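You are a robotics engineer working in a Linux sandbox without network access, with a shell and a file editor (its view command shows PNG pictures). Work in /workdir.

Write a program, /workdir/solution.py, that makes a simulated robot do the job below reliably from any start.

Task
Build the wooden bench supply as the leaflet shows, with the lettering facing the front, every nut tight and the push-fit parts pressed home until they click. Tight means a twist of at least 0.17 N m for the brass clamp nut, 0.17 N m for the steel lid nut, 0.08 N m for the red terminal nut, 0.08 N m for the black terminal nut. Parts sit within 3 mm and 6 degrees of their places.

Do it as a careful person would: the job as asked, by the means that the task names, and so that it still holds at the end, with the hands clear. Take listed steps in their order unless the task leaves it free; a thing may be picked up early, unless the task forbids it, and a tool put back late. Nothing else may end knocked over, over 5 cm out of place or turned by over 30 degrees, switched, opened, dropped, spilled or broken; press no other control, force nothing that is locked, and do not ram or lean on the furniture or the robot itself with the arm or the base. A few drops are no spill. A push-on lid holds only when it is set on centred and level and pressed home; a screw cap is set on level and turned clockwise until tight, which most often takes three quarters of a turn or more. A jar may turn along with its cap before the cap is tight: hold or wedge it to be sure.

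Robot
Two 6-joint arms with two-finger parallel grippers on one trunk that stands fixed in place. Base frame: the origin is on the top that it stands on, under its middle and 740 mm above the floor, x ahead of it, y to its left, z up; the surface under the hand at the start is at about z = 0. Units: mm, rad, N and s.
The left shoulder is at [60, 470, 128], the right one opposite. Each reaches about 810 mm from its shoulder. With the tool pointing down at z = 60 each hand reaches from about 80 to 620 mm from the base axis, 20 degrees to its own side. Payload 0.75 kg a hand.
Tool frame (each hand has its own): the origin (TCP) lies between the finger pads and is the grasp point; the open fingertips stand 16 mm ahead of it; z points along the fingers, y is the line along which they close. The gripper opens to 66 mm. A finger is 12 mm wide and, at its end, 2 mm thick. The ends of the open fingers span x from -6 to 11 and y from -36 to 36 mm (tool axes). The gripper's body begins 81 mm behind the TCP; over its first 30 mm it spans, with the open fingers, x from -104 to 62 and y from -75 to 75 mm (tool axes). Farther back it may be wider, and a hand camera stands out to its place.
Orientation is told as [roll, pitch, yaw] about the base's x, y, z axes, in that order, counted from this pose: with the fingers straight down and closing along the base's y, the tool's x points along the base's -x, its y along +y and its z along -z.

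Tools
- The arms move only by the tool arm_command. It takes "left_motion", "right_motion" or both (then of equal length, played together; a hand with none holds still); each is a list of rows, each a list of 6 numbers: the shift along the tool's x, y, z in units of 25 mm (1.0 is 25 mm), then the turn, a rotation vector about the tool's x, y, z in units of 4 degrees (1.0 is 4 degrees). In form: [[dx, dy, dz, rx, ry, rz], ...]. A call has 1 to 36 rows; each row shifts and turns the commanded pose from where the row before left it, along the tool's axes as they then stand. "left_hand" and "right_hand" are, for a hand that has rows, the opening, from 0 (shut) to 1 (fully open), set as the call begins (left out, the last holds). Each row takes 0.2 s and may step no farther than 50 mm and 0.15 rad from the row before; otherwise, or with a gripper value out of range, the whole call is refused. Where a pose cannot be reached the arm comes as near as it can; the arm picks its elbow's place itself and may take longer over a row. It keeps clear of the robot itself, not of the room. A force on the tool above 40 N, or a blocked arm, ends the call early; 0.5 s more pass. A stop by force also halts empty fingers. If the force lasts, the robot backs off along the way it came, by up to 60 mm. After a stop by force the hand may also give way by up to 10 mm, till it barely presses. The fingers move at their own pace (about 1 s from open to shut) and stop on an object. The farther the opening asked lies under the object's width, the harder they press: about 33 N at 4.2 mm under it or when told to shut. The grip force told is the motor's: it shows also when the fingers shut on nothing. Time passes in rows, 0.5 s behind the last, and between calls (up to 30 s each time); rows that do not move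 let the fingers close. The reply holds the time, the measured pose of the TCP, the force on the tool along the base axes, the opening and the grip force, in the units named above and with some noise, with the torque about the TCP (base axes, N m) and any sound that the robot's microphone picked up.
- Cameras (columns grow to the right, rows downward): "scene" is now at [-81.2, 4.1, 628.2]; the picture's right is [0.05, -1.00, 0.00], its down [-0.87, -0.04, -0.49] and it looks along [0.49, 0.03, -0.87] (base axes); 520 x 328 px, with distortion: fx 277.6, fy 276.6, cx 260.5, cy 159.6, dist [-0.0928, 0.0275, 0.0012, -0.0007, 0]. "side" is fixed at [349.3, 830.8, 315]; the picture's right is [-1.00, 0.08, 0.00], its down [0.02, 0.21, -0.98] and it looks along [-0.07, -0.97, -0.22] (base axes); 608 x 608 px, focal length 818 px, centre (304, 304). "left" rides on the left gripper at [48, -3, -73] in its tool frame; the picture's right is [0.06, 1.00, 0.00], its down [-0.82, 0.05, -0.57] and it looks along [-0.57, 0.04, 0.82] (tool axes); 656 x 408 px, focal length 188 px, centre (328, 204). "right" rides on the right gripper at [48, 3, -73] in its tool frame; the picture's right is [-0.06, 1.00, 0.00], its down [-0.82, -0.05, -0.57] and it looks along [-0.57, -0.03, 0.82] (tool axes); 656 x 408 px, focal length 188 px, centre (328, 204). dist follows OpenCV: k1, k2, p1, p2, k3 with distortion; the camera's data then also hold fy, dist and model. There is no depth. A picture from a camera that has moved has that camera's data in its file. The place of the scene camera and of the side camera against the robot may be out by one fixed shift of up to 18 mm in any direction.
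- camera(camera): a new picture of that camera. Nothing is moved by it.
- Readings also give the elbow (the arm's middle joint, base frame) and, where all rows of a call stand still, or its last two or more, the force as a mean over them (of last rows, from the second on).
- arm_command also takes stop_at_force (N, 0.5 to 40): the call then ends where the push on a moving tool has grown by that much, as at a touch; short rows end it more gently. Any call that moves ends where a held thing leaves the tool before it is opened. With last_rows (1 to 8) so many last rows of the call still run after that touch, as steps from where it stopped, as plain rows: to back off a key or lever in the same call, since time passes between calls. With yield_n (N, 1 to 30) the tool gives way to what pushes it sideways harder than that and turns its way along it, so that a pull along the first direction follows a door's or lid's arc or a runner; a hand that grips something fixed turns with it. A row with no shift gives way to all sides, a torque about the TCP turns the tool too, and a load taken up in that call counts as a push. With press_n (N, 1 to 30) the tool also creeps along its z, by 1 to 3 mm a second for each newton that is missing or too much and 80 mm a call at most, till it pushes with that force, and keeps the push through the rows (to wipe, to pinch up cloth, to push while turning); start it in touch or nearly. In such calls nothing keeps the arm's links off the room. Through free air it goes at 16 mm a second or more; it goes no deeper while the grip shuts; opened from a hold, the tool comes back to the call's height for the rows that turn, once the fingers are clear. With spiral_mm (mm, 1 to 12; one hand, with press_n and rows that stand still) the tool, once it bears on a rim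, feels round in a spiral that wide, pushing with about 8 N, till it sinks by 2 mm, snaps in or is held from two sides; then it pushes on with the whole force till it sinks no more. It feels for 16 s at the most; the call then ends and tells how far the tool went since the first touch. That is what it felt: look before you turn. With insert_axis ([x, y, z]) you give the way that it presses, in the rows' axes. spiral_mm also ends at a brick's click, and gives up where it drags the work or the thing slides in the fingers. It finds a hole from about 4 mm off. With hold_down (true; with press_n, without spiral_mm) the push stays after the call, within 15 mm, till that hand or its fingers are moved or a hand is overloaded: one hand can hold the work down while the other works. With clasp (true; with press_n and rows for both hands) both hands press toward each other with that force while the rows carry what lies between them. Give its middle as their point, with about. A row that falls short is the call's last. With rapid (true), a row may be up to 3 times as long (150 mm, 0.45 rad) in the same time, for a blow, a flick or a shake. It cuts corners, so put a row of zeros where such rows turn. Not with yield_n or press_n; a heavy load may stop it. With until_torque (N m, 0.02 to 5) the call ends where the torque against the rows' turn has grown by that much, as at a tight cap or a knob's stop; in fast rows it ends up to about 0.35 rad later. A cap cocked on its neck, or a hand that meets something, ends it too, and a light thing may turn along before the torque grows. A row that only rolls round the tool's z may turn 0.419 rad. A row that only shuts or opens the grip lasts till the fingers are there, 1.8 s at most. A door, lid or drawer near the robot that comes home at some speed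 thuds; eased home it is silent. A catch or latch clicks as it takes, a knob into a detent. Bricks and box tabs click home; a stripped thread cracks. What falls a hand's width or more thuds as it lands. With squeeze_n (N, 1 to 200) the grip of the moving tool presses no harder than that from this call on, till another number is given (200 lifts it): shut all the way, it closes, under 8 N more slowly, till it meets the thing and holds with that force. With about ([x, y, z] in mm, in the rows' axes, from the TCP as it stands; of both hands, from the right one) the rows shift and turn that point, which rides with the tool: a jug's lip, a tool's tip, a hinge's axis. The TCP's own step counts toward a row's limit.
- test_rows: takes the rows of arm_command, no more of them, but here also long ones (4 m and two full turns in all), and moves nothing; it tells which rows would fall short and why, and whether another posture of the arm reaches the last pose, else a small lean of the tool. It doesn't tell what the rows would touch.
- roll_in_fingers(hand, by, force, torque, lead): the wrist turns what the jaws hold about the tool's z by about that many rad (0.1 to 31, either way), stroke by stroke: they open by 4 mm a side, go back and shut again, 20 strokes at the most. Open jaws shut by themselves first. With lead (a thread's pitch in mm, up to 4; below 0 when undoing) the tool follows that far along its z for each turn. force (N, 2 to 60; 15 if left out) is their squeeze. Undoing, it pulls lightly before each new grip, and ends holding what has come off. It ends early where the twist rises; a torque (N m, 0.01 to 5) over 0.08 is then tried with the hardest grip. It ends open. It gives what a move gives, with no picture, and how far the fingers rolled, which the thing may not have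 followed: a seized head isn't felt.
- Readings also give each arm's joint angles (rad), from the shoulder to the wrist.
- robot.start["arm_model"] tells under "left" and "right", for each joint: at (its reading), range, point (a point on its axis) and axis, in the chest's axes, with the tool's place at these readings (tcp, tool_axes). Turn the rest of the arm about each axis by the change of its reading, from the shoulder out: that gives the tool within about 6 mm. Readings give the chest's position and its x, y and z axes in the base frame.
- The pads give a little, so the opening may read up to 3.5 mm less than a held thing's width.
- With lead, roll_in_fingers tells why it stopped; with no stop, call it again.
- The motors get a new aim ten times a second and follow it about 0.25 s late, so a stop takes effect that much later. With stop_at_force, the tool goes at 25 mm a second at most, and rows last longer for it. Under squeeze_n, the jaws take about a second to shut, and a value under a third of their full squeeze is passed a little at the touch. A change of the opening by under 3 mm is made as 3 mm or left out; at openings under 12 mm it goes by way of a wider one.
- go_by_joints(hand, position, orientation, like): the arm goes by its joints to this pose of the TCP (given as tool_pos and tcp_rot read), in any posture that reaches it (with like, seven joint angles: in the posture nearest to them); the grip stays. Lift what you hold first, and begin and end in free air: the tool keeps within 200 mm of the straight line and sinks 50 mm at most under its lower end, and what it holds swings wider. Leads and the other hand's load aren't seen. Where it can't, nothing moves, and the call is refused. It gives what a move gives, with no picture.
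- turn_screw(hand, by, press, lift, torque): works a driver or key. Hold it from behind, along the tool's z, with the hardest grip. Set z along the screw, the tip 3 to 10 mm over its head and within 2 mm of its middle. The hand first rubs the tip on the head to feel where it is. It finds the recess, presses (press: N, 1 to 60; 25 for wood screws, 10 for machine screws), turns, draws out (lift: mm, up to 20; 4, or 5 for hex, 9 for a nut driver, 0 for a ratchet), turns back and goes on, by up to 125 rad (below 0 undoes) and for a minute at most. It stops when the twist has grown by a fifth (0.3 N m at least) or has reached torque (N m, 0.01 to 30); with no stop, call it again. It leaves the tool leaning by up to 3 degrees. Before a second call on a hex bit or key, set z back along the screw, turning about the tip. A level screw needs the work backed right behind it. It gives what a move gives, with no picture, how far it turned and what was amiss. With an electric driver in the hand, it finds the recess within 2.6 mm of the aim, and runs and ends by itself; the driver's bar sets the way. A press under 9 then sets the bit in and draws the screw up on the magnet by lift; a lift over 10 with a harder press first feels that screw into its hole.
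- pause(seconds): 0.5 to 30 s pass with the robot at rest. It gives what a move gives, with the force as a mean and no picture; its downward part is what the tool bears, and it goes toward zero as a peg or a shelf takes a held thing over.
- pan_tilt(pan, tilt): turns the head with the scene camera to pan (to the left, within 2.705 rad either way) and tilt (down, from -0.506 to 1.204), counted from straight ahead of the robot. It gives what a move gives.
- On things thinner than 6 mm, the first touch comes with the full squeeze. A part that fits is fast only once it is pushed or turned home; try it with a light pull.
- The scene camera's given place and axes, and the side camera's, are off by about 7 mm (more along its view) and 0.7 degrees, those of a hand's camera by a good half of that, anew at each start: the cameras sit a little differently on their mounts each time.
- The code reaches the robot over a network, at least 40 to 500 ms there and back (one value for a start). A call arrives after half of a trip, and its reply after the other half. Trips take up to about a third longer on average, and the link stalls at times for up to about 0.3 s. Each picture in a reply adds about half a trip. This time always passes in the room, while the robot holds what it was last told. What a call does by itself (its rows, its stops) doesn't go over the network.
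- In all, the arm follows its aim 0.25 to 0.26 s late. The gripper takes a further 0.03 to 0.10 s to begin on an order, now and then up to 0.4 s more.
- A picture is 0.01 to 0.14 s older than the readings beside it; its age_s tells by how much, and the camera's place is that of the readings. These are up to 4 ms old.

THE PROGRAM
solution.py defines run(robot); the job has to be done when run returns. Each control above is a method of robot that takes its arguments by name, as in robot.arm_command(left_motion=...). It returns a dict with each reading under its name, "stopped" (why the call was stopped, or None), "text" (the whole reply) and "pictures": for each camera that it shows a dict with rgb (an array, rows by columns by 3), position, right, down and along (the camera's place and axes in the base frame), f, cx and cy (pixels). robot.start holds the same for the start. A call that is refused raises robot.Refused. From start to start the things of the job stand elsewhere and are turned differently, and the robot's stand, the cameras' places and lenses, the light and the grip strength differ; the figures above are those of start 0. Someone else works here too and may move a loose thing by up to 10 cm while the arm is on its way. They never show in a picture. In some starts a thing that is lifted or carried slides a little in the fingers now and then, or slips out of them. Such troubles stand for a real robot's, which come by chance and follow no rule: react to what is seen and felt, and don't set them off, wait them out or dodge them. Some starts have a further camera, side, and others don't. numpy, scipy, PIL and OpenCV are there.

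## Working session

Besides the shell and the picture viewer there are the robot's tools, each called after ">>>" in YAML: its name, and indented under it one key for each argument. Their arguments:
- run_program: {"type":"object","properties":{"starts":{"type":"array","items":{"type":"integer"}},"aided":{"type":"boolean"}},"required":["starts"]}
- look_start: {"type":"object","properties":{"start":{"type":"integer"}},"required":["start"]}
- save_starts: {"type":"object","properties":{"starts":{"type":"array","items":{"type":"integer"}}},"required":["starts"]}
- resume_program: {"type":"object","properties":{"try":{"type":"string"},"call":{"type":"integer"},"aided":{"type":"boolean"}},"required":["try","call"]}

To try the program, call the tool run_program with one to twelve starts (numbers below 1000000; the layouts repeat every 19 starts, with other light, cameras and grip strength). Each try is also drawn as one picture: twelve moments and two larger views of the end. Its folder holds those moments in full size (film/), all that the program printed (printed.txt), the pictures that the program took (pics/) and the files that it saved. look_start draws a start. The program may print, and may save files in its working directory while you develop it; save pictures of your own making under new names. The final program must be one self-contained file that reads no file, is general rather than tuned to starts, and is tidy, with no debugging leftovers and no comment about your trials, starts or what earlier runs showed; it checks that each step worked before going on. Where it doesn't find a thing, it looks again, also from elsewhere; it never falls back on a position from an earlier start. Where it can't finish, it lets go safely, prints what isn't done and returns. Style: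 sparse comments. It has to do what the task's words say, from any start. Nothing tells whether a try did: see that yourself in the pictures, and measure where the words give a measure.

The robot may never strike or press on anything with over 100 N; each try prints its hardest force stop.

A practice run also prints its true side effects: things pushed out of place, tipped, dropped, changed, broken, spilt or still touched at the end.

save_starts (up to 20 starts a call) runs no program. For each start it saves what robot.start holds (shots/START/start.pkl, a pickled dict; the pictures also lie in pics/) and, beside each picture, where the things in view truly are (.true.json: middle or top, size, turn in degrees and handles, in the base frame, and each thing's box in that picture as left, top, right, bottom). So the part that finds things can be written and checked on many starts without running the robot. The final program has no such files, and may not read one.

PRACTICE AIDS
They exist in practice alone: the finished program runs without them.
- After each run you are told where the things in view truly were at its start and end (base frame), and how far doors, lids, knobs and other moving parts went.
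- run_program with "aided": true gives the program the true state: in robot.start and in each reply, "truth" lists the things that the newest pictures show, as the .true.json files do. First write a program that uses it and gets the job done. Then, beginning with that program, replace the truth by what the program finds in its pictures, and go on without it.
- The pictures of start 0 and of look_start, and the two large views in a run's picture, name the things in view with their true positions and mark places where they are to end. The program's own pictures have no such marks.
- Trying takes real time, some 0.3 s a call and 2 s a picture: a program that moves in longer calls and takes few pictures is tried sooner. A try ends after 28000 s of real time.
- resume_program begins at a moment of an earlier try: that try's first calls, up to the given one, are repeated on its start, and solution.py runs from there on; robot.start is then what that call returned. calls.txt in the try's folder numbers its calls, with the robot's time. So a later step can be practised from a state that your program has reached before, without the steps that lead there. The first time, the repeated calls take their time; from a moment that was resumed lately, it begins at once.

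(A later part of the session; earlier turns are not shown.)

View /workdir/v/a.png

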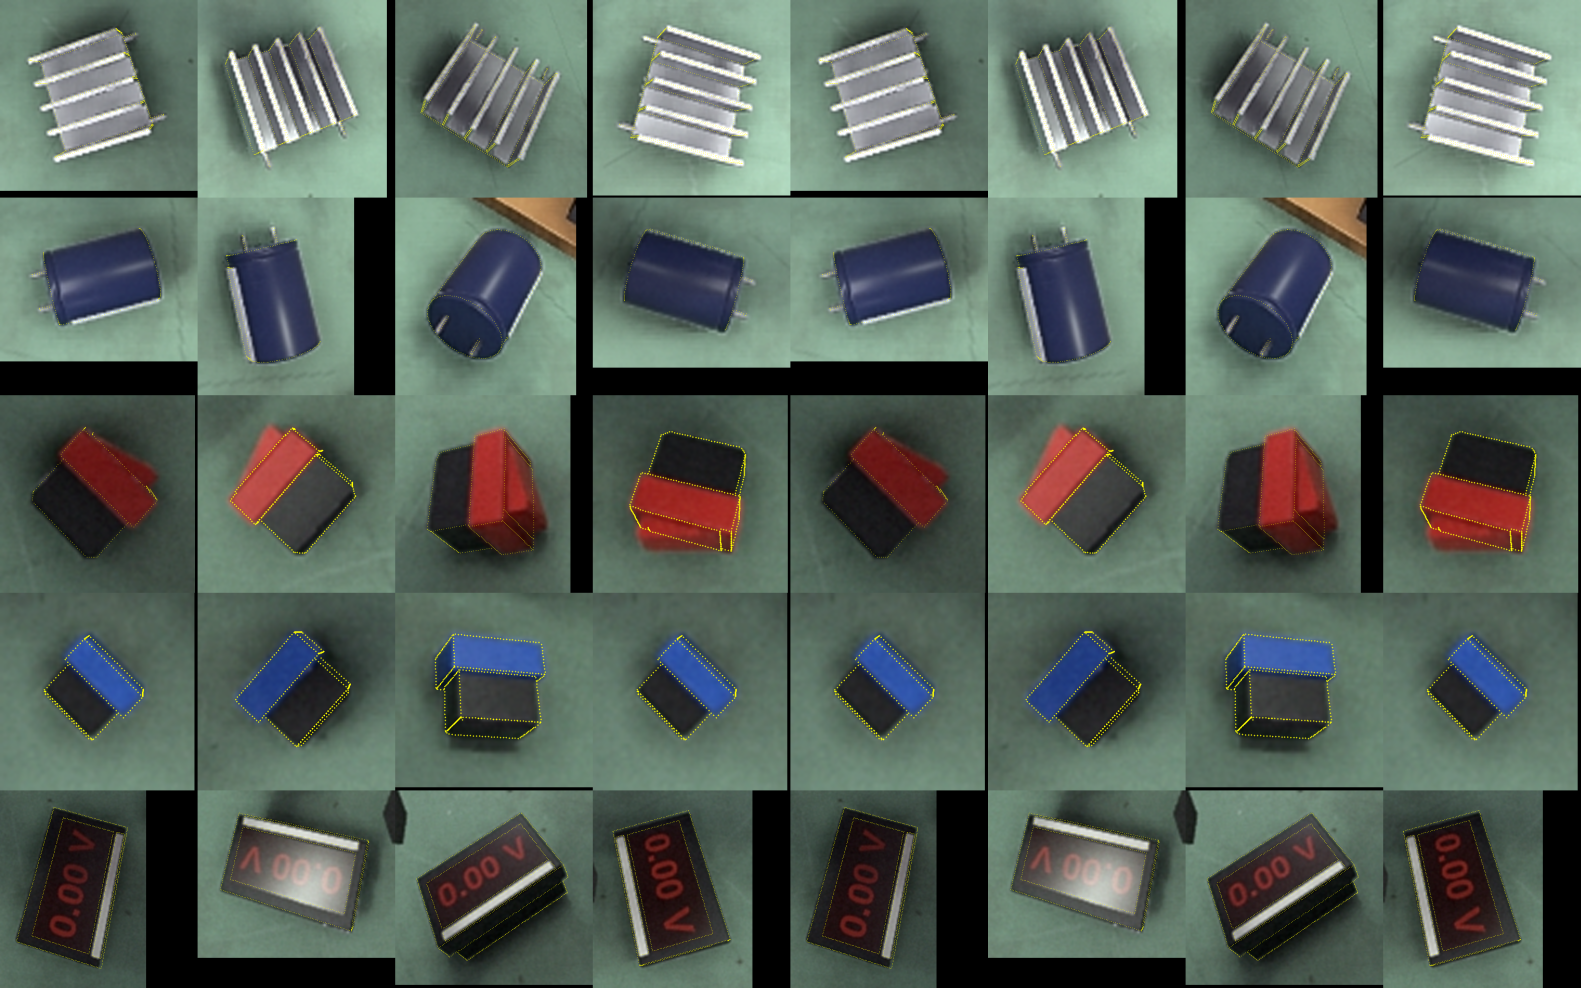

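```bash
cd /workdir && ls && wc -l src/*
```

```text
__pycache__
an1.py
an2.py
an3.py
ba0.py
build.py
cal.py
cal0.py
data.py
dev.py
e1.py
e2.py
e3.py
fing0.py
fing1.py
fitall.py
fitcase.py
fitcase2.py
geo.py
mont.py
pics
runs
shots
solution.py
src
start0
t.py
tools_truth.py
up.py
v
xdev.py
xlib.py
   76 src/a_base.py
   73 src/b_kin.py
   94 src/c_shape.py
  185 src/d_view.py
   28 src/e_models.py
   62 src/f_find.py
  119 src/g_arm.py
  114 src/h_calib.py
  751 total
```

```bash
cd /workdir && cat src/a_base.py src/b_kin.py src/c_shape.py
```

```text
"""Builds the wooden bench supply with two arms, guided by the hand cameras."""
import functools
import itertools

import cv2
import numpy as np
from scipy.optimize import least_squares
from scipy.spatial.transform import Rotation

DEG = np.pi / 180
X, Y, Z = np.eye(3)
DOWN = np.diag([-1.0, 1.0, -1.0])
norm = np.linalg.norm


def unit(v):
    return np.asarray(v, float) / max(norm(v), 1e-9)


def rot(v):
    return cv2.Rodrigues(np.asarray(v, float))[0]


def rotvec(R):
    return Rotation.from_matrix(R[:3, :3]).as_rotvec()


def frame(p=(0, 0, 0), R=None):
    T = np.eye(4)
    T[:3, 3] = p
    if R is not None:
        T[:3, :3] = R[:3, :3]
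    return T


def spin(axis, degrees):
    return frame(R=rot(np.asarray(axis, float) * degrees * DEG))


def shift(x=0.0, y=0.0, z=0.0):
    return frame((x, y, z))


def inv(T):
    return frame(-T[:3, :3].T @ T[:3, 3], T[:3, :3].T)


def apply(T, points):
    return np.asarray(points, float) @ T[:3, :3].T + T[:3, 3]


def nudge(T, d):
    """Shifts and turns a pose about its own origin, in the outer frame's axes."""
    return frame(T[:3, 3] + d[:3], rot(d[3:]) @ T[:3, :3])


def gap6(A, B):
    """The nudge that takes pose A to pose B."""
    return np.r_[B[:3, 3] - A[:3, 3], rotvec(B[:3, :3] @ A[:3, :3].T)]


def wrap(a, period=360.0):
    return (a + period / 2) % period - period / 2


def heading(v):
    return np.arctan2(v[1], v[0]) / DEG


def tilt_of(v, axis=Z):
    return np.arccos(np.clip(unit(v) @ unit(axis), -1, 1)) / DEG


def lean(a, b):
    """The least rotation that takes direction a to direction b."""
    return rot(unit(np.cross(a, b)) * tilt_of(a, b) * DEG)
# ---------------------------------------------------------------- arm geometry

SIDE = {'left': -1, 'right': 1}
UPPER, CRANK, FORE, HAND = 305.94, 0.1974, 300.0, 199.8
JOINT_LOW = np.array([-3.05, -1.81, 0.035, -3.05, -1.83, -3.05])
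JOINT_HIGH = np.array([3.05, 1.22, 3.10, 3.05, 2.199, 3.05])
STRETCHED = 0.6


def shoulder(hand):
    return np.array([60.0, -470.0 * SIDE[hand], 128.0])


def links(hand, q):
    """The frames behind each of the six joints; the last one is the tool's."""
    s = SIDE[hand]
    waist = frame(shoulder(hand), rot(Z * s * q[0]))
    upper = waist @ frame(R=rot(Y * q[1]))
    elbow = upper @ frame(UPPER * np.array([np.sin(CRANK), 0, np.cos(CRANK)]), rot(Y * q[2]))
    fore = elbow @ frame(Z * FORE, rot(Z * s * q[3]))
    wrist = fore @ frame(R=rot(Y * q[4]))
    return waist, upper, elbow, fore, wrist, wrist @ frame(Z * HAND, rot(Z * s * q[5]))


def forward(hand, q):
    return links(hand, q)[-1]


def joints(hand, T):
    """Joint angles of the elbow-up posture for a tool pose, or None beyond the arm's length."""
    s = SIDE[hand]
    w = T[:3, 3] - HAND * T[:3, 2] - shoulder(hand)
    d = norm(w)
    if not 60 < d < UPPER + FORE - 0.5:
        return None
    turn = np.arctan2(w[1], w[0])
    upper = np.arctan2(np.hypot(w[0], w[1]), w[2]) - np.arccos((UPPER ** 2 + d ** 2 - FORE ** 2) / (2 * UPPER * d))
    fore = upper + np.arccos((d ** 2 - UPPER ** 2 - FORE ** 2) / (2 * UPPER * FORE))
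    W = (rot(Z * turn) @ rot(Y * fore)).T @ T[:3, :3]
    return np.array([s * turn, upper - CRANK, fore - upper + CRANK, s * np.arctan2(W[1, 2], W[0, 2]),
                     np.arccos(np.clip(W[2, 2], -1, 1)), s * np.arctan2(W[2, 1], -W[2, 0])])


def slack(hand, T):
    """How far a tool pose is from the arm's limits, in rad; below 0 it is out of reach."""
    q = joints(hand, T)
    if q is None:
        return -1.0
    return min((q - JOINT_LOW).min(), (JOINT_HIGH - q).min(), q[2] - STRETCHED, q[4] - 0.25, 1.7 - abs(q[3]))


def jacobian(hand, q):
    """How each joint shifts and turns the tool."""
    frames = links(hand, q)
    axes = np.array([T[:3, k] for T, k in zip(frames, (2, 1, 1, 2, 1, 2))])
    axes[[0, 3, 5]] *= SIDE[hand]
    return np.c_[np.cross(axes, frames[-1][:3, 3] - np.array([T[:3, 3] for T in frames])), axes].T


def tool(p, yaw=0.0, pitch=0.0, roll=0.0):
    """A tool pose counted from fingers down, with the camera on the side away from the yaw."""
    return frame(p, rot(Z * yaw * DEG) @ rot(Y * pitch * DEG) @ rot(X * roll * DEG) @ DOWN)


def within_reach(hand, T):
    """Leans the tool outward about its point until the arm can hold it there."""
    out = unit(np.cross(T[:3, 3] - shoulder(hand), Z))
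    for degrees in range(0, 60, 2):
        leaned = frame(T[:3, 3], rot(out * degrees * DEG) @ T[:3, :3])
        q = joints(hand, leaned)
        if q is not None and q[2] > STRETCHED and q[4] < JOINT_HIGH[4] - 0.03:
            break
    return leaned
# ---------------------------------------------------------------- solid shapes

FILM = 0.004


class Solid:
    """A convex prism between two matching outlines; a decal is one of no thickness."""

    def __init__(self, low, high, colour, smooth=False, decal=False, weight=1.0):
        self.low, self.high = np.array(low, float), np.array(high, float)
        self.colour, self.smooth, self.decal, self.weight = colour, smooth, decal, weight

    def moved(self, T):
        return Solid(apply(T, self.low), apply(T, self.high), self.colour, self.smooth, self.decal, self.weight)


def prism(outline, z0, z1, colour, top=None, **kind):
    top = outline if top is None else top
    return Solid(np.c_[outline, np.full(len(outline), z0)], np.c_[top, np.full(len(top), z1)], colour, **kind)


def rectangle(x0, x1, y0, y1):
    return [(x0, y0), (x1, y0), (x1, y1), (x0, y1)]


def circle(x, y, r, n=20):
    a = np.arange(n) * 2 * np.pi / n
    return np.c_[np.cos(a), np.sin(a)] * r * (1 + 3.3 / n ** 2) + (x, y)


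def box(x0, x1, y0, y1, z0, z1, colour, **kind):
    return prism(rectangle(x0, x1, y0, y1), z0, z1, colour, **kind)


def rod(x, y, r, z0, z1, colour, top=None, n=20, **kind):
    return prism(circle(x, y, r, n), z0, z1, colour, circle(x, y, top or r, n), smooth=True, **kind)


def decal(outline, z, colour, layer=1, **kind):
    return prism(outline, z - FILM, z + layer * FILM, colour, decal=True, **kind)


class Shape:
    """A union of solids that rays can be cast at. A matt one shows no edges within one colour."""

    def __init__(self, solids, matt=False):
        self.solids, self.matt = solids, matt
        planes, edges, self.first = [], [], []
        for s in solids:
            n, k = len(s.low), len(planes)
            middle = (s.low.mean(0) + s.high.mean(0)) / 2
            up = np.cross(s.high - s.high.mean(0), np.roll(s.high, -1, 0) - s.high.mean(0)).sum(0)
            sides = np.cross(np.roll(s.high, -1, 0) - s.low, s.high - np.roll(s.low, -1, 0))
            down = np.cross(s.low - s.low.mean(0), np.roll(s.low, -1, 0) - s.low.mean(0)).sum(0)
            for normal, point in zip([*sides, down, up], [*s.low, s.low[0], s.high[0]]):
                normal = unit(normal) * np.sign(normal @ (point - middle))
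                planes.append([*normal, normal @ point, *s.colour, s.weight])
            self.first.append(k)
            for i in range(n):
                j = (i + 1) % n
                edges.append([*s.high[i], *s.high[j], k + (n + 1 if s.decal else i), k + n + 1, 0, s.weight])
                if not s.decal:
                    edges.append([*s.low[i], *s.low[j], k + i, k + n, 0, s.weight])
                    edges.append([*s.low[j], *s.high[j], k + i, k + j, s.smooth, s.weight])
        planes, edges = np.array(planes), np.array(edges)
        edges = edges[edges[:, 9] > 0]
        self.normal, self.offset, self.colour = planes[:, :3], planes[:, 3], planes[:, 4:7]
        self.weight = planes[:, 7]
        self.ends = edges[:, :6].reshape(-1, 2, 3)
        self.faces, self.smooth, self.edge_weight = edges[:, 6:8].astype(int), edges[:, 8] > 0, edges[:, 9]
        self.last = self.first[1:] + [len(planes)]
        corners = [np.r_[s.low, s.high] for s in solids]
        self.corners = np.vstack(corners)
        self.middles = np.array([(c.min(0) + c.max(0)) / 2 for c in corners])
        self.radii = np.array([norm(c - m, axis=1).max() for c, m in zip(corners, self.middles)])
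        self.middle = (self.corners.min(0) + self.corners.max(0)) / 2
        self.radius = norm(self.corners - self.middle, axis=1).max()

    def cast(self, origin, rays):
        """For each ray, how many ray lengths away the first face lies, and which face it is."""
        depth, face = np.full(len(rays), np.inf), np.full(len(rays), -1)
        to = self.middles - origin
        along = to @ (rays / norm(rays, axis=1)[:, None]).T
        near = ((to ** 2).sum(1) - self.radii ** 2)[:, None] < along ** 2
        room = self.offset - self.normal @ origin
        for k in np.flatnonzero(near.any(1)):
            i, a, b = np.flatnonzero(near[k]), self.first[k], self.last[k]
            slope = self.normal[a:b] @ rays[i].T + 1e-12
            t = room[a:b, None] / slope
            entry = np.where(slope < 0, t, -np.inf)
            enter = entry.max(0)
            hit = (enter < np.where(slope > 0, t, np.inf).min(0)) & (enter > 0) & (enter < depth[i])
            depth[i[hit]], face[i[hit]] = enter[hit], a + entry[:, hit].argmax(0)
        return depth, face
```

```bash
cd /workdir && cat src/d_view.py src/e_models.py src/f_find.py
```

```text
# ---------------------------------------------------------------- pictures and pose fitting

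class View:
    """A picture with its pinhole camera; pose takes camera axes to the world."""

    def __init__(self, picture, gains=1.0):
        rgb = np.ascontiguousarray(picture['rgb'])
        self.f, self.centre = float(picture['f']), np.array([picture['cx'], picture['cy']], float) - 0.5
        if np.any(picture.get('dist', 0)):
            K = np.array([[self.f, 0, self.centre[0]], [0, picture.get('fy', self.f), self.centre[1]], [0, 0, 1]])
            square = K.copy()
            square[1, 1] = self.f
            rgb = cv2.undistort(rgb, K, np.array(picture['dist'], float), None, square)
        self.rgb = rgb.astype(np.float32) * np.float32(gains)
        u, _, vt = np.linalg.svd(np.c_[picture['right'], picture['down'], picture['along']])
        self.pose = frame(picture['position'], u @ vt)
        self.size = np.array(rgb.shape[1::-1])
        self.blind = np.zeros(rgb.shape[:2], np.uint8)

    def pixels(self, points):
        """Pixels of points given in camera axes."""
        return points[..., :2] / np.maximum(points[..., 2:], 1e-3) * self.f + self.centre

    def project(self, points):
        return self.pixels(apply(inv(self.pose), points))

    def rays(self, uv):
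        uv = np.asarray(uv, float)
        return np.concatenate([(uv - self.centre) / self.f, np.ones_like(uv[..., :1])], -1)

    def on_level(self, uv, z=0.0):
        d = self.rays(uv) @ self.pose[:3, :3].T
        return self.pose[:3, 3] + d * (z - self.pose[2, 3]) / np.minimum(d[..., 2:], -1e-3)

    def sample(self, uv, image=None):
        uv = np.asarray(uv, np.float32)
        grid = uv.reshape(len(uv), -1, 2)
        image = self.rgb if image is None else image
        out = cv2.remap(image, grid, None, cv2.INTER_LINEAR, borderMode=cv2.BORDER_REPLICATE)
        return out.reshape(uv.shape[:-1] + image.shape[2:])

    def hide(self, things):
        coarse = np.mgrid[2:self.size[1]:4, 2:self.size[0]:4][::-1]
        hit = cast_all(self, things, coarse.reshape(2, -1).T)[3].reshape(coarse.shape[1:]) >= 0
        hit = cv2.dilate(hit.astype(np.uint8), np.ones((3, 3)))
        self.blind = cv2.resize(hit, self.blind.shape[::-1], interpolation=cv2.INTER_NEAREST)

    def sees(self, uv):
        inside = np.all((uv > 1) & (uv < self.size - 2), -1)
        ij = np.clip(np.rint(uv), 0, self.size - 1).astype(int)
        return inside & (self.blind[ij[..., 1], ij[..., 0]] == 0)


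def likeness(seen, colour):
    """0..1: whether a seen colour could be this material under some shading and gloss."""
    bright = np.sqrt((colour ** 2).sum(-1, keepdims=True)) + 1e-3
    shade = np.clip((seen * colour).sum(-1, keepdims=True) / bright ** 2, 0.45, 1.45)
    off = seen - shade * colour
    grey = off.mean(-1, keepdims=True)
    off = ((off - grey) ** 2).sum(-1) + 0.6 * grey[..., 0] ** 2
    return 1 / (1 + (off / (9 + 0.065 * np.sqrt((seen ** 2).sum(-1))) ** 2) ** 2)


def cast_all(view, things, uv):
    """Depth, colour, normal and index of the nearest of some (shape, pose) at each pixel."""
    n = len(uv)
    depth, colour, normal, which = np.full(n, np.inf), np.zeros((n, 3)), np.zeros((n, 3)), np.full(n, -1)
    rays = view.rays(uv)
    for k, (shape, T) in enumerate(things):
        C = inv(T) @ view.pose
        d, face = shape.cast(C[:3, 3], rays @ C[:3, :3].T)
        hit = d < depth
        depth[hit], which[hit] = d[hit], k
        colour[hit], normal[hit] = shape.colour[face[hit]], shape.normal[face[hit]] @ T[:3, :3].T
    return depth, colour, normal, which


class Outline:
    """Points along those edges of a shape that a view should show, with the colours beside them."""

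    def __init__(self, view, shape, T, others=(), spacing=2.5):
        self.view = view
        C = inv(view.pose) @ T
        facing = (shape.normal @ inv(C)[:3, 3] > shape.offset)[shape.faces]
        ends = apply(C, shape.ends)
        edge = np.flatnonzero(np.where(shape.smooth, facing.sum(1) == 1, facing.any(1)) & (ends[..., 2].max(1) > 15))
        length = norm(ends[edge, 1] - ends[edge, 0], axis=1) * view.f / np.maximum(ends[edge, :, 2].mean(1), 50)
        reach = np.cumsum(length)
        at = np.arange(spacing / 2, reach[-1] if len(reach) else 0, spacing)
        k = np.searchsorted(reach, at)
        self.edge, self.part = edge[k], (1 - (reach[k] - at) / length[k])[:, None]
        self.points = self.on(shape)
        q = apply(C, self.points)
        uv = view.pixels(q)
        tangent = view.pixels(q + 1e-3 * (ends[self.edge, 1] - ends[self.edge, 0])) - uv
        self.across = tangent[:, ::-1] * (1, -1) / (norm(tangent, axis=1)[:, None] + 1e-12)
        keep = view.sees(uv) & (q[:, 2] > 15)
        self.select(keep)
        uv, z = uv[keep], q[keep, 2]
        sides = cast_all(view, [(shape, T), *others], np.r_[uv - 0.06 * self.across, uv + 0.06 * self.across])
        depth, colour, normal, which = (v.reshape(2, len(uv), *v.shape[1:]) for v in sides)
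        flush = (normal[0] * normal[1]).sum(1) > 0.8
        same = np.abs(colour[0] - colour[1]).sum(1) < 1
        joined = depth.max(0) < z + 1.0
        self.colours, self.known = colour.transpose(1, 0, 2), np.isfinite(depth).T
        self.weight = shape.edge_weight[self.edge] * np.where(same & self.known.all(1), 0.6, 1.0)
        hidden = same & self.known.all(1) if shape.matt else flush & same & joined
        self.select((depth.min(0) > z - 0.8) & (which == 0).any(0) & ~hidden)

    def on(self, shape):
        return shape.ends[self.edge, 0] * (1 - self.part) + shape.ends[self.edge, 1] * self.part

    def select(self, keep):
        for name, value in list(vars(self).items()):
            if isinstance(value, np.ndarray):
                setattr(self, name, value[keep])

    def scan(self, T, span):
        """How much each place across each edge, within span pixels, looks like that edge."""
        view = self.view
        self.uv = view.project(apply(T, self.points))
        s = np.arange(-2 * span - 4, 2 * span + 5) / 2
        line = self.uv[:, None] + s[:, None] * self.across[:, None]
        along = (self.across[:, ::-1] * (1, -1))[:, None]
        seen = (view.sample(line - along) + view.sample(line) + view.sample(line + along)) / 3
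        step = norm(seen[:, 4:-2] - seen[:, 2:-4], axis=2)
        before, after = seen[:, :-6], seen[:, 6:]
        fits = 1.0
        for k, (own, other) in enumerate(((before, after), (after, before))):
            colour, known = self.colours[:, k, None], self.known[:, k, None]
            fits = fits * np.where(known, 0.15 + 0.85 * likeness(own, colour), 1.0)
            crossed = known & (np.abs(self.colours[:, 0] - self.colours[:, 1]).sum(1) > 1)[:, None]
            fits = fits * np.where(crossed, 1 - 0.4 * np.clip(likeness(other, colour) - likeness(own, colour), 0, 1), 1)
        a, b, c = step[:, :-2], step[:, 1:-1], step[:, 2:]
        peak = (b >= a) & (b > c) & view.sees(line[:, 4:-4])
        self.offsets = s[4:-4] + 0.25 * (a - c) / np.minimum(a - 2 * b + c, -1e-6) * peak
        b = b / (seen[:, 4:-4].mean(2) + 25)
        self.match = peak * fits[:, 1:-1] * b ** 2 / (b ** 2 + 0.09 ** 2) * (0.6 + 0.4 * b / ((b * peak).max(1)[:, None] + 1e-6))

    def pull(self, T, sigma):
        """Each point's distance to its likeliest edge, a weight, and the distance's change with the pose."""
        view = self.view
        world = apply(T, self.points)
        q = apply(inv(view.pose), world)
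        moved = ((view.pixels(q) - self.uv) * self.across).sum(1)
        off = self.offsets - moved[:, None]
        vote = self.match * np.exp(-0.5 * (off / sigma) ** 2)
        total = vote.sum(1)
        slope = np.c_[self.across, -(self.across * q[:, :2]).sum(1) / q[:, 2]] * (view.f / q[:, 2:])
        slope = slope @ view.pose[:3, :3].T
        self.support = vote.max(1)
        return (vote * off).sum(1) / (total + 1e-9), self.weight * total / (total + 0.15), \
            np.c_[slope, np.cross(world - T[:3, 3], slope)]


def belief(mm, degrees, axes=np.eye(3)):
    """A pose's precision matrix, from its spreads along and about some axes."""
    A = np.kron(np.eye(2), axes[:3, :3])
    return A @ np.diag(1 / np.r_[np.broadcast_to(mm, 3), np.broadcast_to(degrees, 3) * DEG] ** 2.0) @ A.T


class Fit:
    """The pose at which a shape's edges best match one or more views."""

    def __init__(self, shape, views, guess, prior, others=(), spans=(6, 3, 2), anchor=None, spacing=2.5):
        anchor = guess if anchor is None else anchor
        T, self.precision, self.score, self.count = guess, prior, 0.0, 0
        for span in spans:
            outlines = [Outline(v, shape, T, others, spacing) for v in views]
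            self.outlines = outlines = [o for o in outlines if len(o.points) > 3]
            if not outlines:
                break
            for o in outlines:
                o.scan(T, span)
            for sigma in np.geomspace(0.5 * span, max(0.2 * span, 0.5), 6):
                off, weight, J = (np.concatenate(v) for v in zip(*(o.pull(T, sigma) for o in outlines)))
                weight = weight / (1.0 + 0.3 * sigma ** 2)
                self.precision = J.T @ (J * weight[:, None]) + prior
                T = nudge(T, np.linalg.solve(self.precision, J.T @ (off * weight) + prior @ gap6(T, anchor)))
        for o in self.outlines:
            o.pull(T, 0.7)
            self.count += o.weight.sum()
            self.score += o.support @ o.weight
        self.score /= max(self.count, 10)
        self.pose = T
# ---------------------------------------------------------------- the kit, in mm and rgb

MAT, WOOD, PINE = (120, 150, 130), (150, 98, 64), (185, 135, 88)
BLACK, WHITE, STEEL, BRASS = (48, 48, 50), (205, 195, 195), (160, 158, 170), (190, 140, 55)
RED, BLUE, NAVY, GREEN, COPPER = (200, 48, 44), (55, 95, 190), (45, 48, 98), (30, 115, 68), (165, 88, 35)


@functools.lru_cache(None)
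def fingers(gap):
    knee = rectangle(-18.0, 17.2, 4.7, 23.2)
    one = [prism(knee, -29, 16.5, BLACK, rectangle(-1.3, 8.9, 0, 0.9)),
           prism(rectangle(-27.2, 17, 7.3, 27), -54, -29, BLACK, knee),
           rod(15.5, -51.5, 13, -27.5, -6, BLACK, weight=0).moved(spin(X, 90)),
           box(-21, 20.5, 6, 27, -79, -54, BLACK, weight=0)]
    one = [s.moved(shift(y=gap / 2)) for s in one]
    return Shape(one + [s.moved(np.diag([1.0, -1, 1, 1])) for s in one], matt=True)


def case_solids():
    s = [box(-75, 75, -85, 85, 0, 8, WOOD), rod(0, 42, 27, 8, 8.6, BLACK, n=32),
         rod(0, 42, 7, 8.6, 26, WHITE), rod(0, 42, 2.6, 26, 53, STEEL, n=12)]
    for k in (-1, 1):
        s += [box(70 * k, 75 * k, -85, 85, 8, 68, WOOD), box(66 * k, 70 * k, -77.2, 77.2, 8, 68, WOOD),
              rod(54 * k, 62, 3.6, 8, 66.5, (150, 90, 35), n=12), rod(54 * k, 62, 2.5, 66.5, 85.3, STEEL, n=12),
              rod(54 * k, 62, 2.5, 85.3, 88.3, STEEL, top=1.5, n=12)]
        s += [box(66 * k, 70 * k, 80.8 * j, 85 * j, 8, 68, WOOD) for j in (-1, 1)]
        s += [rod(46 * k, y, 3.5, 8, 17, WHITE, n=12) for y in (-24, -48)]
    return s
# ---------------------------------------------------------------- searching from above

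AREA = (-30, 700, -560, 560)


class Mosaic:
    """Views blended into one picture of a level plane; rows run along x, columns along y."""

    def __init__(self, views, level, area=AREA, step=2.0):
        self.corner, self.step = np.array([area[0], area[2]], float), step
        x, y = np.mgrid[area[0]:area[1]:step, area[2]:area[3]:step]
        points = np.dstack([x, y, np.full_like(x, level)]).astype(np.float32)
        total, weights = np.zeros_like(points), np.full(x.shape, 1e-12, np.float32)
        for view in views:
            q = (points - view.pose[:3, 3].astype(np.float32)) @ view.pose[:3, :3].astype(np.float32)
            uv = view.pixels(q)
            height = view.pose[2, 3] - level
            weight = (height ** 2 / (q ** 2).sum(-1)) ** 8 * (200 / height) ** 4 * view.sees(uv)
            total += view.sample(uv) * weight[..., None]
            weights += weight
        self.rgb, self.seen = total / weights[..., None], weights > 1e-7
        self.maps = {}

    def like(self, colour):
        if colour not in self.maps:
            self.maps[colour] = np.where(self.seen, likeness(self.rgb, np.float32(colour)), 0.3).astype(np.float32)
        return self.maps[colour]

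    def search(self, shape, rest, yaws, count=3):
        """The best (score, pose) for a shape that lies in the pose rest, shifted and turned."""
        n = int(shape.radius / self.step) + 5
        grid = np.mgrid[-n:n + 1, -n:n + 1].reshape(2, -1).T * self.step
        best, turn = np.full(self.seen.shape, -np.inf, np.float32), np.zeros(self.seen.shape)
        for yaw in yaws:
            T = inv(spin(Z, yaw) @ rest)
            face = shape.cast(apply(T, (0, 0, 3000)), np.c_[grid, np.full(len(grid), -3000)] @ T[:3, :3].T)[1]
            face = face.reshape(2 * n + 1, -1)
            inside = face >= 0
            rim = cv2.dilate(inside.astype(np.uint8), np.ones((7, 7))) > cv2.dilate(inside.astype(np.uint8), np.ones((3, 3)))
            score, total = 0.0, 0.0
            for colour in np.unique(shape.colour[face[inside]], axis=0):
                mask = inside & (shape.colour[face] == colour).all(-1)
                share = mask.sum() / inside.sum()
                kernel = mask / mask.sum() * share ** 0.5 - rim / rim.sum() * share ** 0.5 * 0.7
                score = score + cv2.filter2D(self.like(tuple(colour)), -1, kernel.astype(np.float32))
                total += share ** 0.5
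            turn[score / total > best] = yaw
            best = np.maximum(best, score / total)
        found = []
        for _ in range(count):
            i, j = np.unravel_index(best.argmax(), best.shape)
            found.append((float(best[i, j]), shift(*(self.corner + self.step * np.array([i, j]))) @ spin(Z, turn[i, j]) @ rest))
            cv2.circle(best, (int(j), int(i)), max(n // 3, 4), -np.inf, -1)
        return found


def white_balance(views):
    """Channel gains that give the mat its usual colour."""
    mosaic = Mosaic(views, 0, step=6.0)
    rgb = mosaic.rgb[mosaic.seen]
    green = (rgb[:, 1] > 1.05 * rgb[:, 0]) & (rgb[:, 1] > 0.97 * rgb[:, 2]) & (rgb.min(1) > 50)
    return np.float32(MAT / np.median(rgb[green], 0) if green.sum() > 50 else (1, 1, 1))
```

```bash
cd /workdir && cat src/g_arm.py src/h_calib.py build.py
```

```text
# ---------------------------------------------------------------- driving an arm

FRICTION = np.array([5.0, 12.0, 4.0, 2.0, 1.5, 6.0]) / 1000
LAG = FRICTION + 0.008


class Trouble(Exception):
    """A step did not work out."""


class Link:
    """The robot and its newest readings."""

    def __init__(self, robot):
        self.robot, self.reply = robot, robot.start

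    def call(self, control, **arguments):
        try:
            self.reply = getattr(self.robot, control)(**arguments)
        except self.robot.Refused as error:
            raise Trouble(f'{control} was refused: {error}')
        return self.reply

    def picture(self, camera):
        return self.robot.camera(camera=camera)['pictures'][camera]


class Arm:
    """One arm. Its poses are true ones: the readings plus the calibrated joint offsets."""

    def __init__(self, link, hand):
        self.link, self.hand = link, hand
        self.offsets, self.mount, self.gains = np.zeros(6), np.eye(4), np.ones(3)
        self.camera = inv(self.read_pose()) @ View(link.reply['pictures'][hand]).pose
        self.aim, self.drag = self.reading(), np.zeros(6)

    def get(self, name):
        return np.array(self.link.reply[f'{self.hand}_{name}'])

    def read_pose(self):
        return frame(self.get('tool_pos'), Rotation.from_euler('xyz', self.get('tcp_rot')).as_matrix() @ DOWN)

    def reading(self):
        q = joints(self.hand, self.read_pose())
        return np.delete(self.get('joint angles'), 2) if q is None else q

    @property
    def q(self):
        return self.reading() + self.offsets

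    @property
    def pose(self):
        return forward(self.hand, self.q)

    def play(self, aims, **options):
        """Sends the motors through some joint aims, one row each."""
        for k in range(0, len(aims), 36):
            chain = [self.aim, *aims[k:k + 36]]
            poses = [forward(self.hand, q) for q in chain]
            steps = [inv(A) @ B for A, B in zip(poses, poses[1:])]
            rows = [[*(D[:3, 3] / 25), *(rotvec(D) / (4 * DEG))] for D in steps]
            reply = self.link.call('arm_command', **{f'{self.hand}_motion': np.array(rows).tolist()}, **options)
            for a, b in zip(chain, chain[1:]):
                self.drag = np.clip(self.drag + (b - a) / FRICTION, -1, 1)
            self.aim = chain[-1]
            if reply['stopped']:
                self.rebase()
                return False
        return True

    def rebase(self):
        self.aim, self.drag = self.reading(), np.zeros(6)

    def rows_to(self, start, goal, pace):
        """Joint aims from start to goal, in steps of at most pace mm at the tool."""
        count = 1
        while True:
            aims = np.linspace(start, goal, count + 1)
            poses = [forward(self.hand, q) for q in aims]
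            steps = np.array([gap6(A, B) for A, B in zip(poses, poses[1:])])
            excess = max(norm(steps[:, :3], axis=1).max() / pace, norm(steps[:, 3:], axis=1).max() / 0.14,
                         np.abs(aims[1] - aims[0]).max() / 0.16)
            if excess <= 1:
                return list(aims[1:])
            count = int(np.ceil(count * excess))

    def move(self, *poses, pace=40.0, **options):
        """Goes through poses by the joints, and rests on the last."""
        aims, last = [], self.aim
        for T in poses:
            if slack(self.hand, T) < -0.2:
                raise Trouble(f'the {self.hand} arm cannot reach {T[:3, 3].round()}')
            goal = np.clip(joints(self.hand, T) - self.offsets, JOINT_LOW + 0.02, JOINT_HIGH - 0.02)
            aims += self.rows_to(last, goal, pace)
            last = goal
        done = self.play(aims + [last], **options)
        self.aim = self.reading() + np.clip(self.aim - self.reading(), -LAG, LAG)
        return done

    def grip(self, gap, **options):
        self.play([self.aim], **{f'{self.hand}_hand': float(np.clip(gap / 66, 0, 1))}, **options)
        return float(self.get('finger_gap'))

    @property
    def gap(self):
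        return float(self.get('finger_gap'))

    def look(self):
        view = View(self.link.picture(self.hand), self.gains)
        view.arm, view.gap = self, round(self.gap * 2) / 2
        view.reading = joints(self.hand, view.pose @ inv(self.camera))
        return self.locate(view)

    def locate(self, view):
        """Places a view by the present calibration and marks the fingers in it."""
        view.tool = forward(self.hand, view.reading + self.offsets)
        view.pose = view.tool @ self.mount @ self.camera
        view.hide([(fingers(view.gap), view.tool)])
        return view
# ---------------------------------------------------------------- calibration

CASE_VIEWS = [(280, 25, 0, 0), (230, 15, 0, -70), (275, 35, 20, -110), (260, 40, -20, -40), (215, 10, 0, 20),
              (260, 45, 15, 50), (240, 15, -20, 100), (250, 25, 20, 130), (230, 30, -15, 0)]


def eye_pose(hand, target, distance, outward, sideways, turn):
    """A tool pose whose camera sees a point just beyond the fingertips."""
    sight = unit([-0.35, 0, 0.94])
    R = rot(Z * heading(target - shoulder(hand)) * DEG) @ rot(-Y * outward * DEG) @ rot(X * SIDE[hand] * sideways * DEG)
    R = R @ rot(Z * SIDE[hand] * turn * DEG) @ DOWN @ lean(sight, Z)
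    return within_reach(hand, frame(target - R @ (sight * distance + (48, 0, -73)), R))


def whiten(precision, mm, degrees):
    """Weights for a fitted pose's error, allowing for what the fit does not model."""
    return np.linalg.cholesky(np.linalg.inv(4 * np.linalg.inv(precision) + np.linalg.inv(belief(mm, degrees)))).T


class Calibration:
    """Finds an arm's joint offsets and its camera's mount from views of its fingers and of the case."""

    SPREAD = np.array([0.025, 0.01, 0.01, 0.05, 0.035, 0.06, 4, 4, 4, 0.006, 0.006, 0.006])

    def __init__(self, arms, shape, pose):
        self.arms, self.shape = arms, shape
        self.x = np.r_[np.zeros(12 * len(arms)), pose[:2, 3], heading(pose[:3, 0])]
        self.first = self.x.copy()
        self.fingers, self.sightings = [], []

    @property
    def case(self):
        return shift(*self.x[-3:-1]) @ spin(Z, self.x[-1])

    def errors(self, x):
        case, each = shift(*x[-3:-1]) @ spin(Z, x[-1]), x[:-3].reshape(-1, 12)
        mounts = [nudge(np.eye(4), v[6:]) for v in each]
        out = [(x - self.first) / np.r_[np.tile(self.SPREAD, len(each)), 30, 30, 3]]
        out += [W @ gap6(np.eye(4), mounts[k] @ T) for k, T, W in self.fingers]
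        out += [W @ gap6(case, forward(self.arms[k].hand, q + each[k, :6]) @ mounts[k] @ T) for k, q, T, W in self.sightings]
        return np.concatenate(out)

    def solve(self):
        scale = np.r_[np.tile(self.SPREAD, len(self.arms)), 5, 5, 1]
        self.x = least_squares(self.errors, self.x, loss='soft_l1', x_scale=scale, ftol=1e-4).x
        for arm, v in zip(self.arms, self.x[:-3].reshape(-1, 12)):
            arm.offsets, arm.mount = v[:6], nudge(np.eye(4), v[6:])

    def see_fingers(self, arm):
        fits = []
        for gap in (12, 38, 66):
            arm.grip(gap)
            view = arm.look()
            view.pose, view.blind = arm.camera, 0 * view.blind
            tries = [Fit(fingers(view.gap), [view], shift(*d), belief(4, 0.5), spans=(12, 6, 3, 2), anchor=np.eye(4))
                     for d in (0 * Z, 5 * X, -5 * X, 5 * Y, -5 * Y)]
            fits += [f for f in [max(tries, key=lambda f: f.score)] if f.score > 0.6]
        if fits:
            precision = sum(f.precision for f in fits)
            mean = np.linalg.solve(precision, sum(f.precision @ gap6(np.eye(4), f.pose) for f in fits))
            self.fingers.append((self.arms.index(arm), nudge(np.eye(4), mean), whiten(precision, 0.5, 0.2)))
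            self.solve()

    def see_case(self, view):
        fit = Fit(self.shape, [view], self.case, belief(15, 5), spans=(8, 4, 2))
        if fit.score < 0.45:
            x, y, yaw = self.x[-3:]
            mosaic = Mosaic([view], 20, (x - 190, x + 190, y - 190, y + 190), 3.0)
            guess = mosaic.search(self.shape, np.eye(4), yaw + np.arange(-16, 17, 4), 1)[0][1]
            tries = [Fit(self.shape, [view], guess @ shift(z=dz), belief(15, 5), spans=(12, 8, 4, 2)) for dz in (0, -12, 12)]
            fit = max(fit, *tries, key=lambda f: f.score)
        if fit.score > 0.38:
            seen = view.arm.camera @ inv(view.pose) @ fit.pose
            self.sightings.append((self.arms.index(view.arm), view.reading, seen, whiten(fit.precision, 0.5, 0.15)))
            self.solve()

    def sound(self):
        """Whether enough views of each arm agree."""
        misfit = np.abs(self.errors(self.x)[len(self.x) + 6 * len(self.fingers):]).reshape(-1, 6).max(1, initial=0)
        good = [s[0] for s, e in zip(self.sightings, misfit) if e < 4]
        return all(good.count(k) >= 6 for k in range(len(self.arms)))


def home(hand):
    return tool((200, -SIDE[hand] * 390, 230), SIDE[hand] * 40)


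def calibrate(link, arms, shape):
    """Calibrates both arms; returns the case's pose and the views that were taken."""
    for arm in arms:
        arm.move(home(arm.hand))
        arm.gains = arm.gains * white_balance([arm.look()])
    for tilt in (1.0, 0.85, 1.15):
        link.call('pan_tilt', pan=0.0, tilt=tilt)
        scene = View(link.picture('scene'))
        scene.rgb *= white_balance([scene])
        guesses = Mosaic([scene], 20, step=4.0).search(shape, np.eye(4), range(0, 360, 8), 4)
        fit = max((Fit(shape, [scene], T, belief(10, (1, 1, 5)), spans=(5, 3, 2), spacing=1.5) for _, T in guesses),
                  key=lambda f: f.score)
        if fit.score < 0.25:
            continue
        calibration, views = Calibration(arms, shape, fit.pose), []
        for arm in arms:
            calibration.see_fingers(arm)
            for place in CASE_VIEWS:
                T = eye_pose(arm.hand, apply(calibration.case, (0, 0, 30)), *place)
                if slack(arm.hand, T) > 0:
                    arm.move(T)
                    views.append(arm.look())
                    calibration.see_case(views[-1])
            arm.move(home(arm.hand))
        if calibration.sound():
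            return calibration.case, [view.arm.locate(view) for view in views]
    raise Trouble('the case was not found')
import glob,sys
def source(upto='z'):
    return '\n\n'.join(open(f).read() for f in sorted(glob.glob('/workdir/src/*.py')) if f.split('/')[-1][0]<=upto)
if __name__=='__main__':
    open('/workdir/solution.py','w').write('\n\n'.join([source()]+[open(f).read() for f in sys.argv[1:]]))
```

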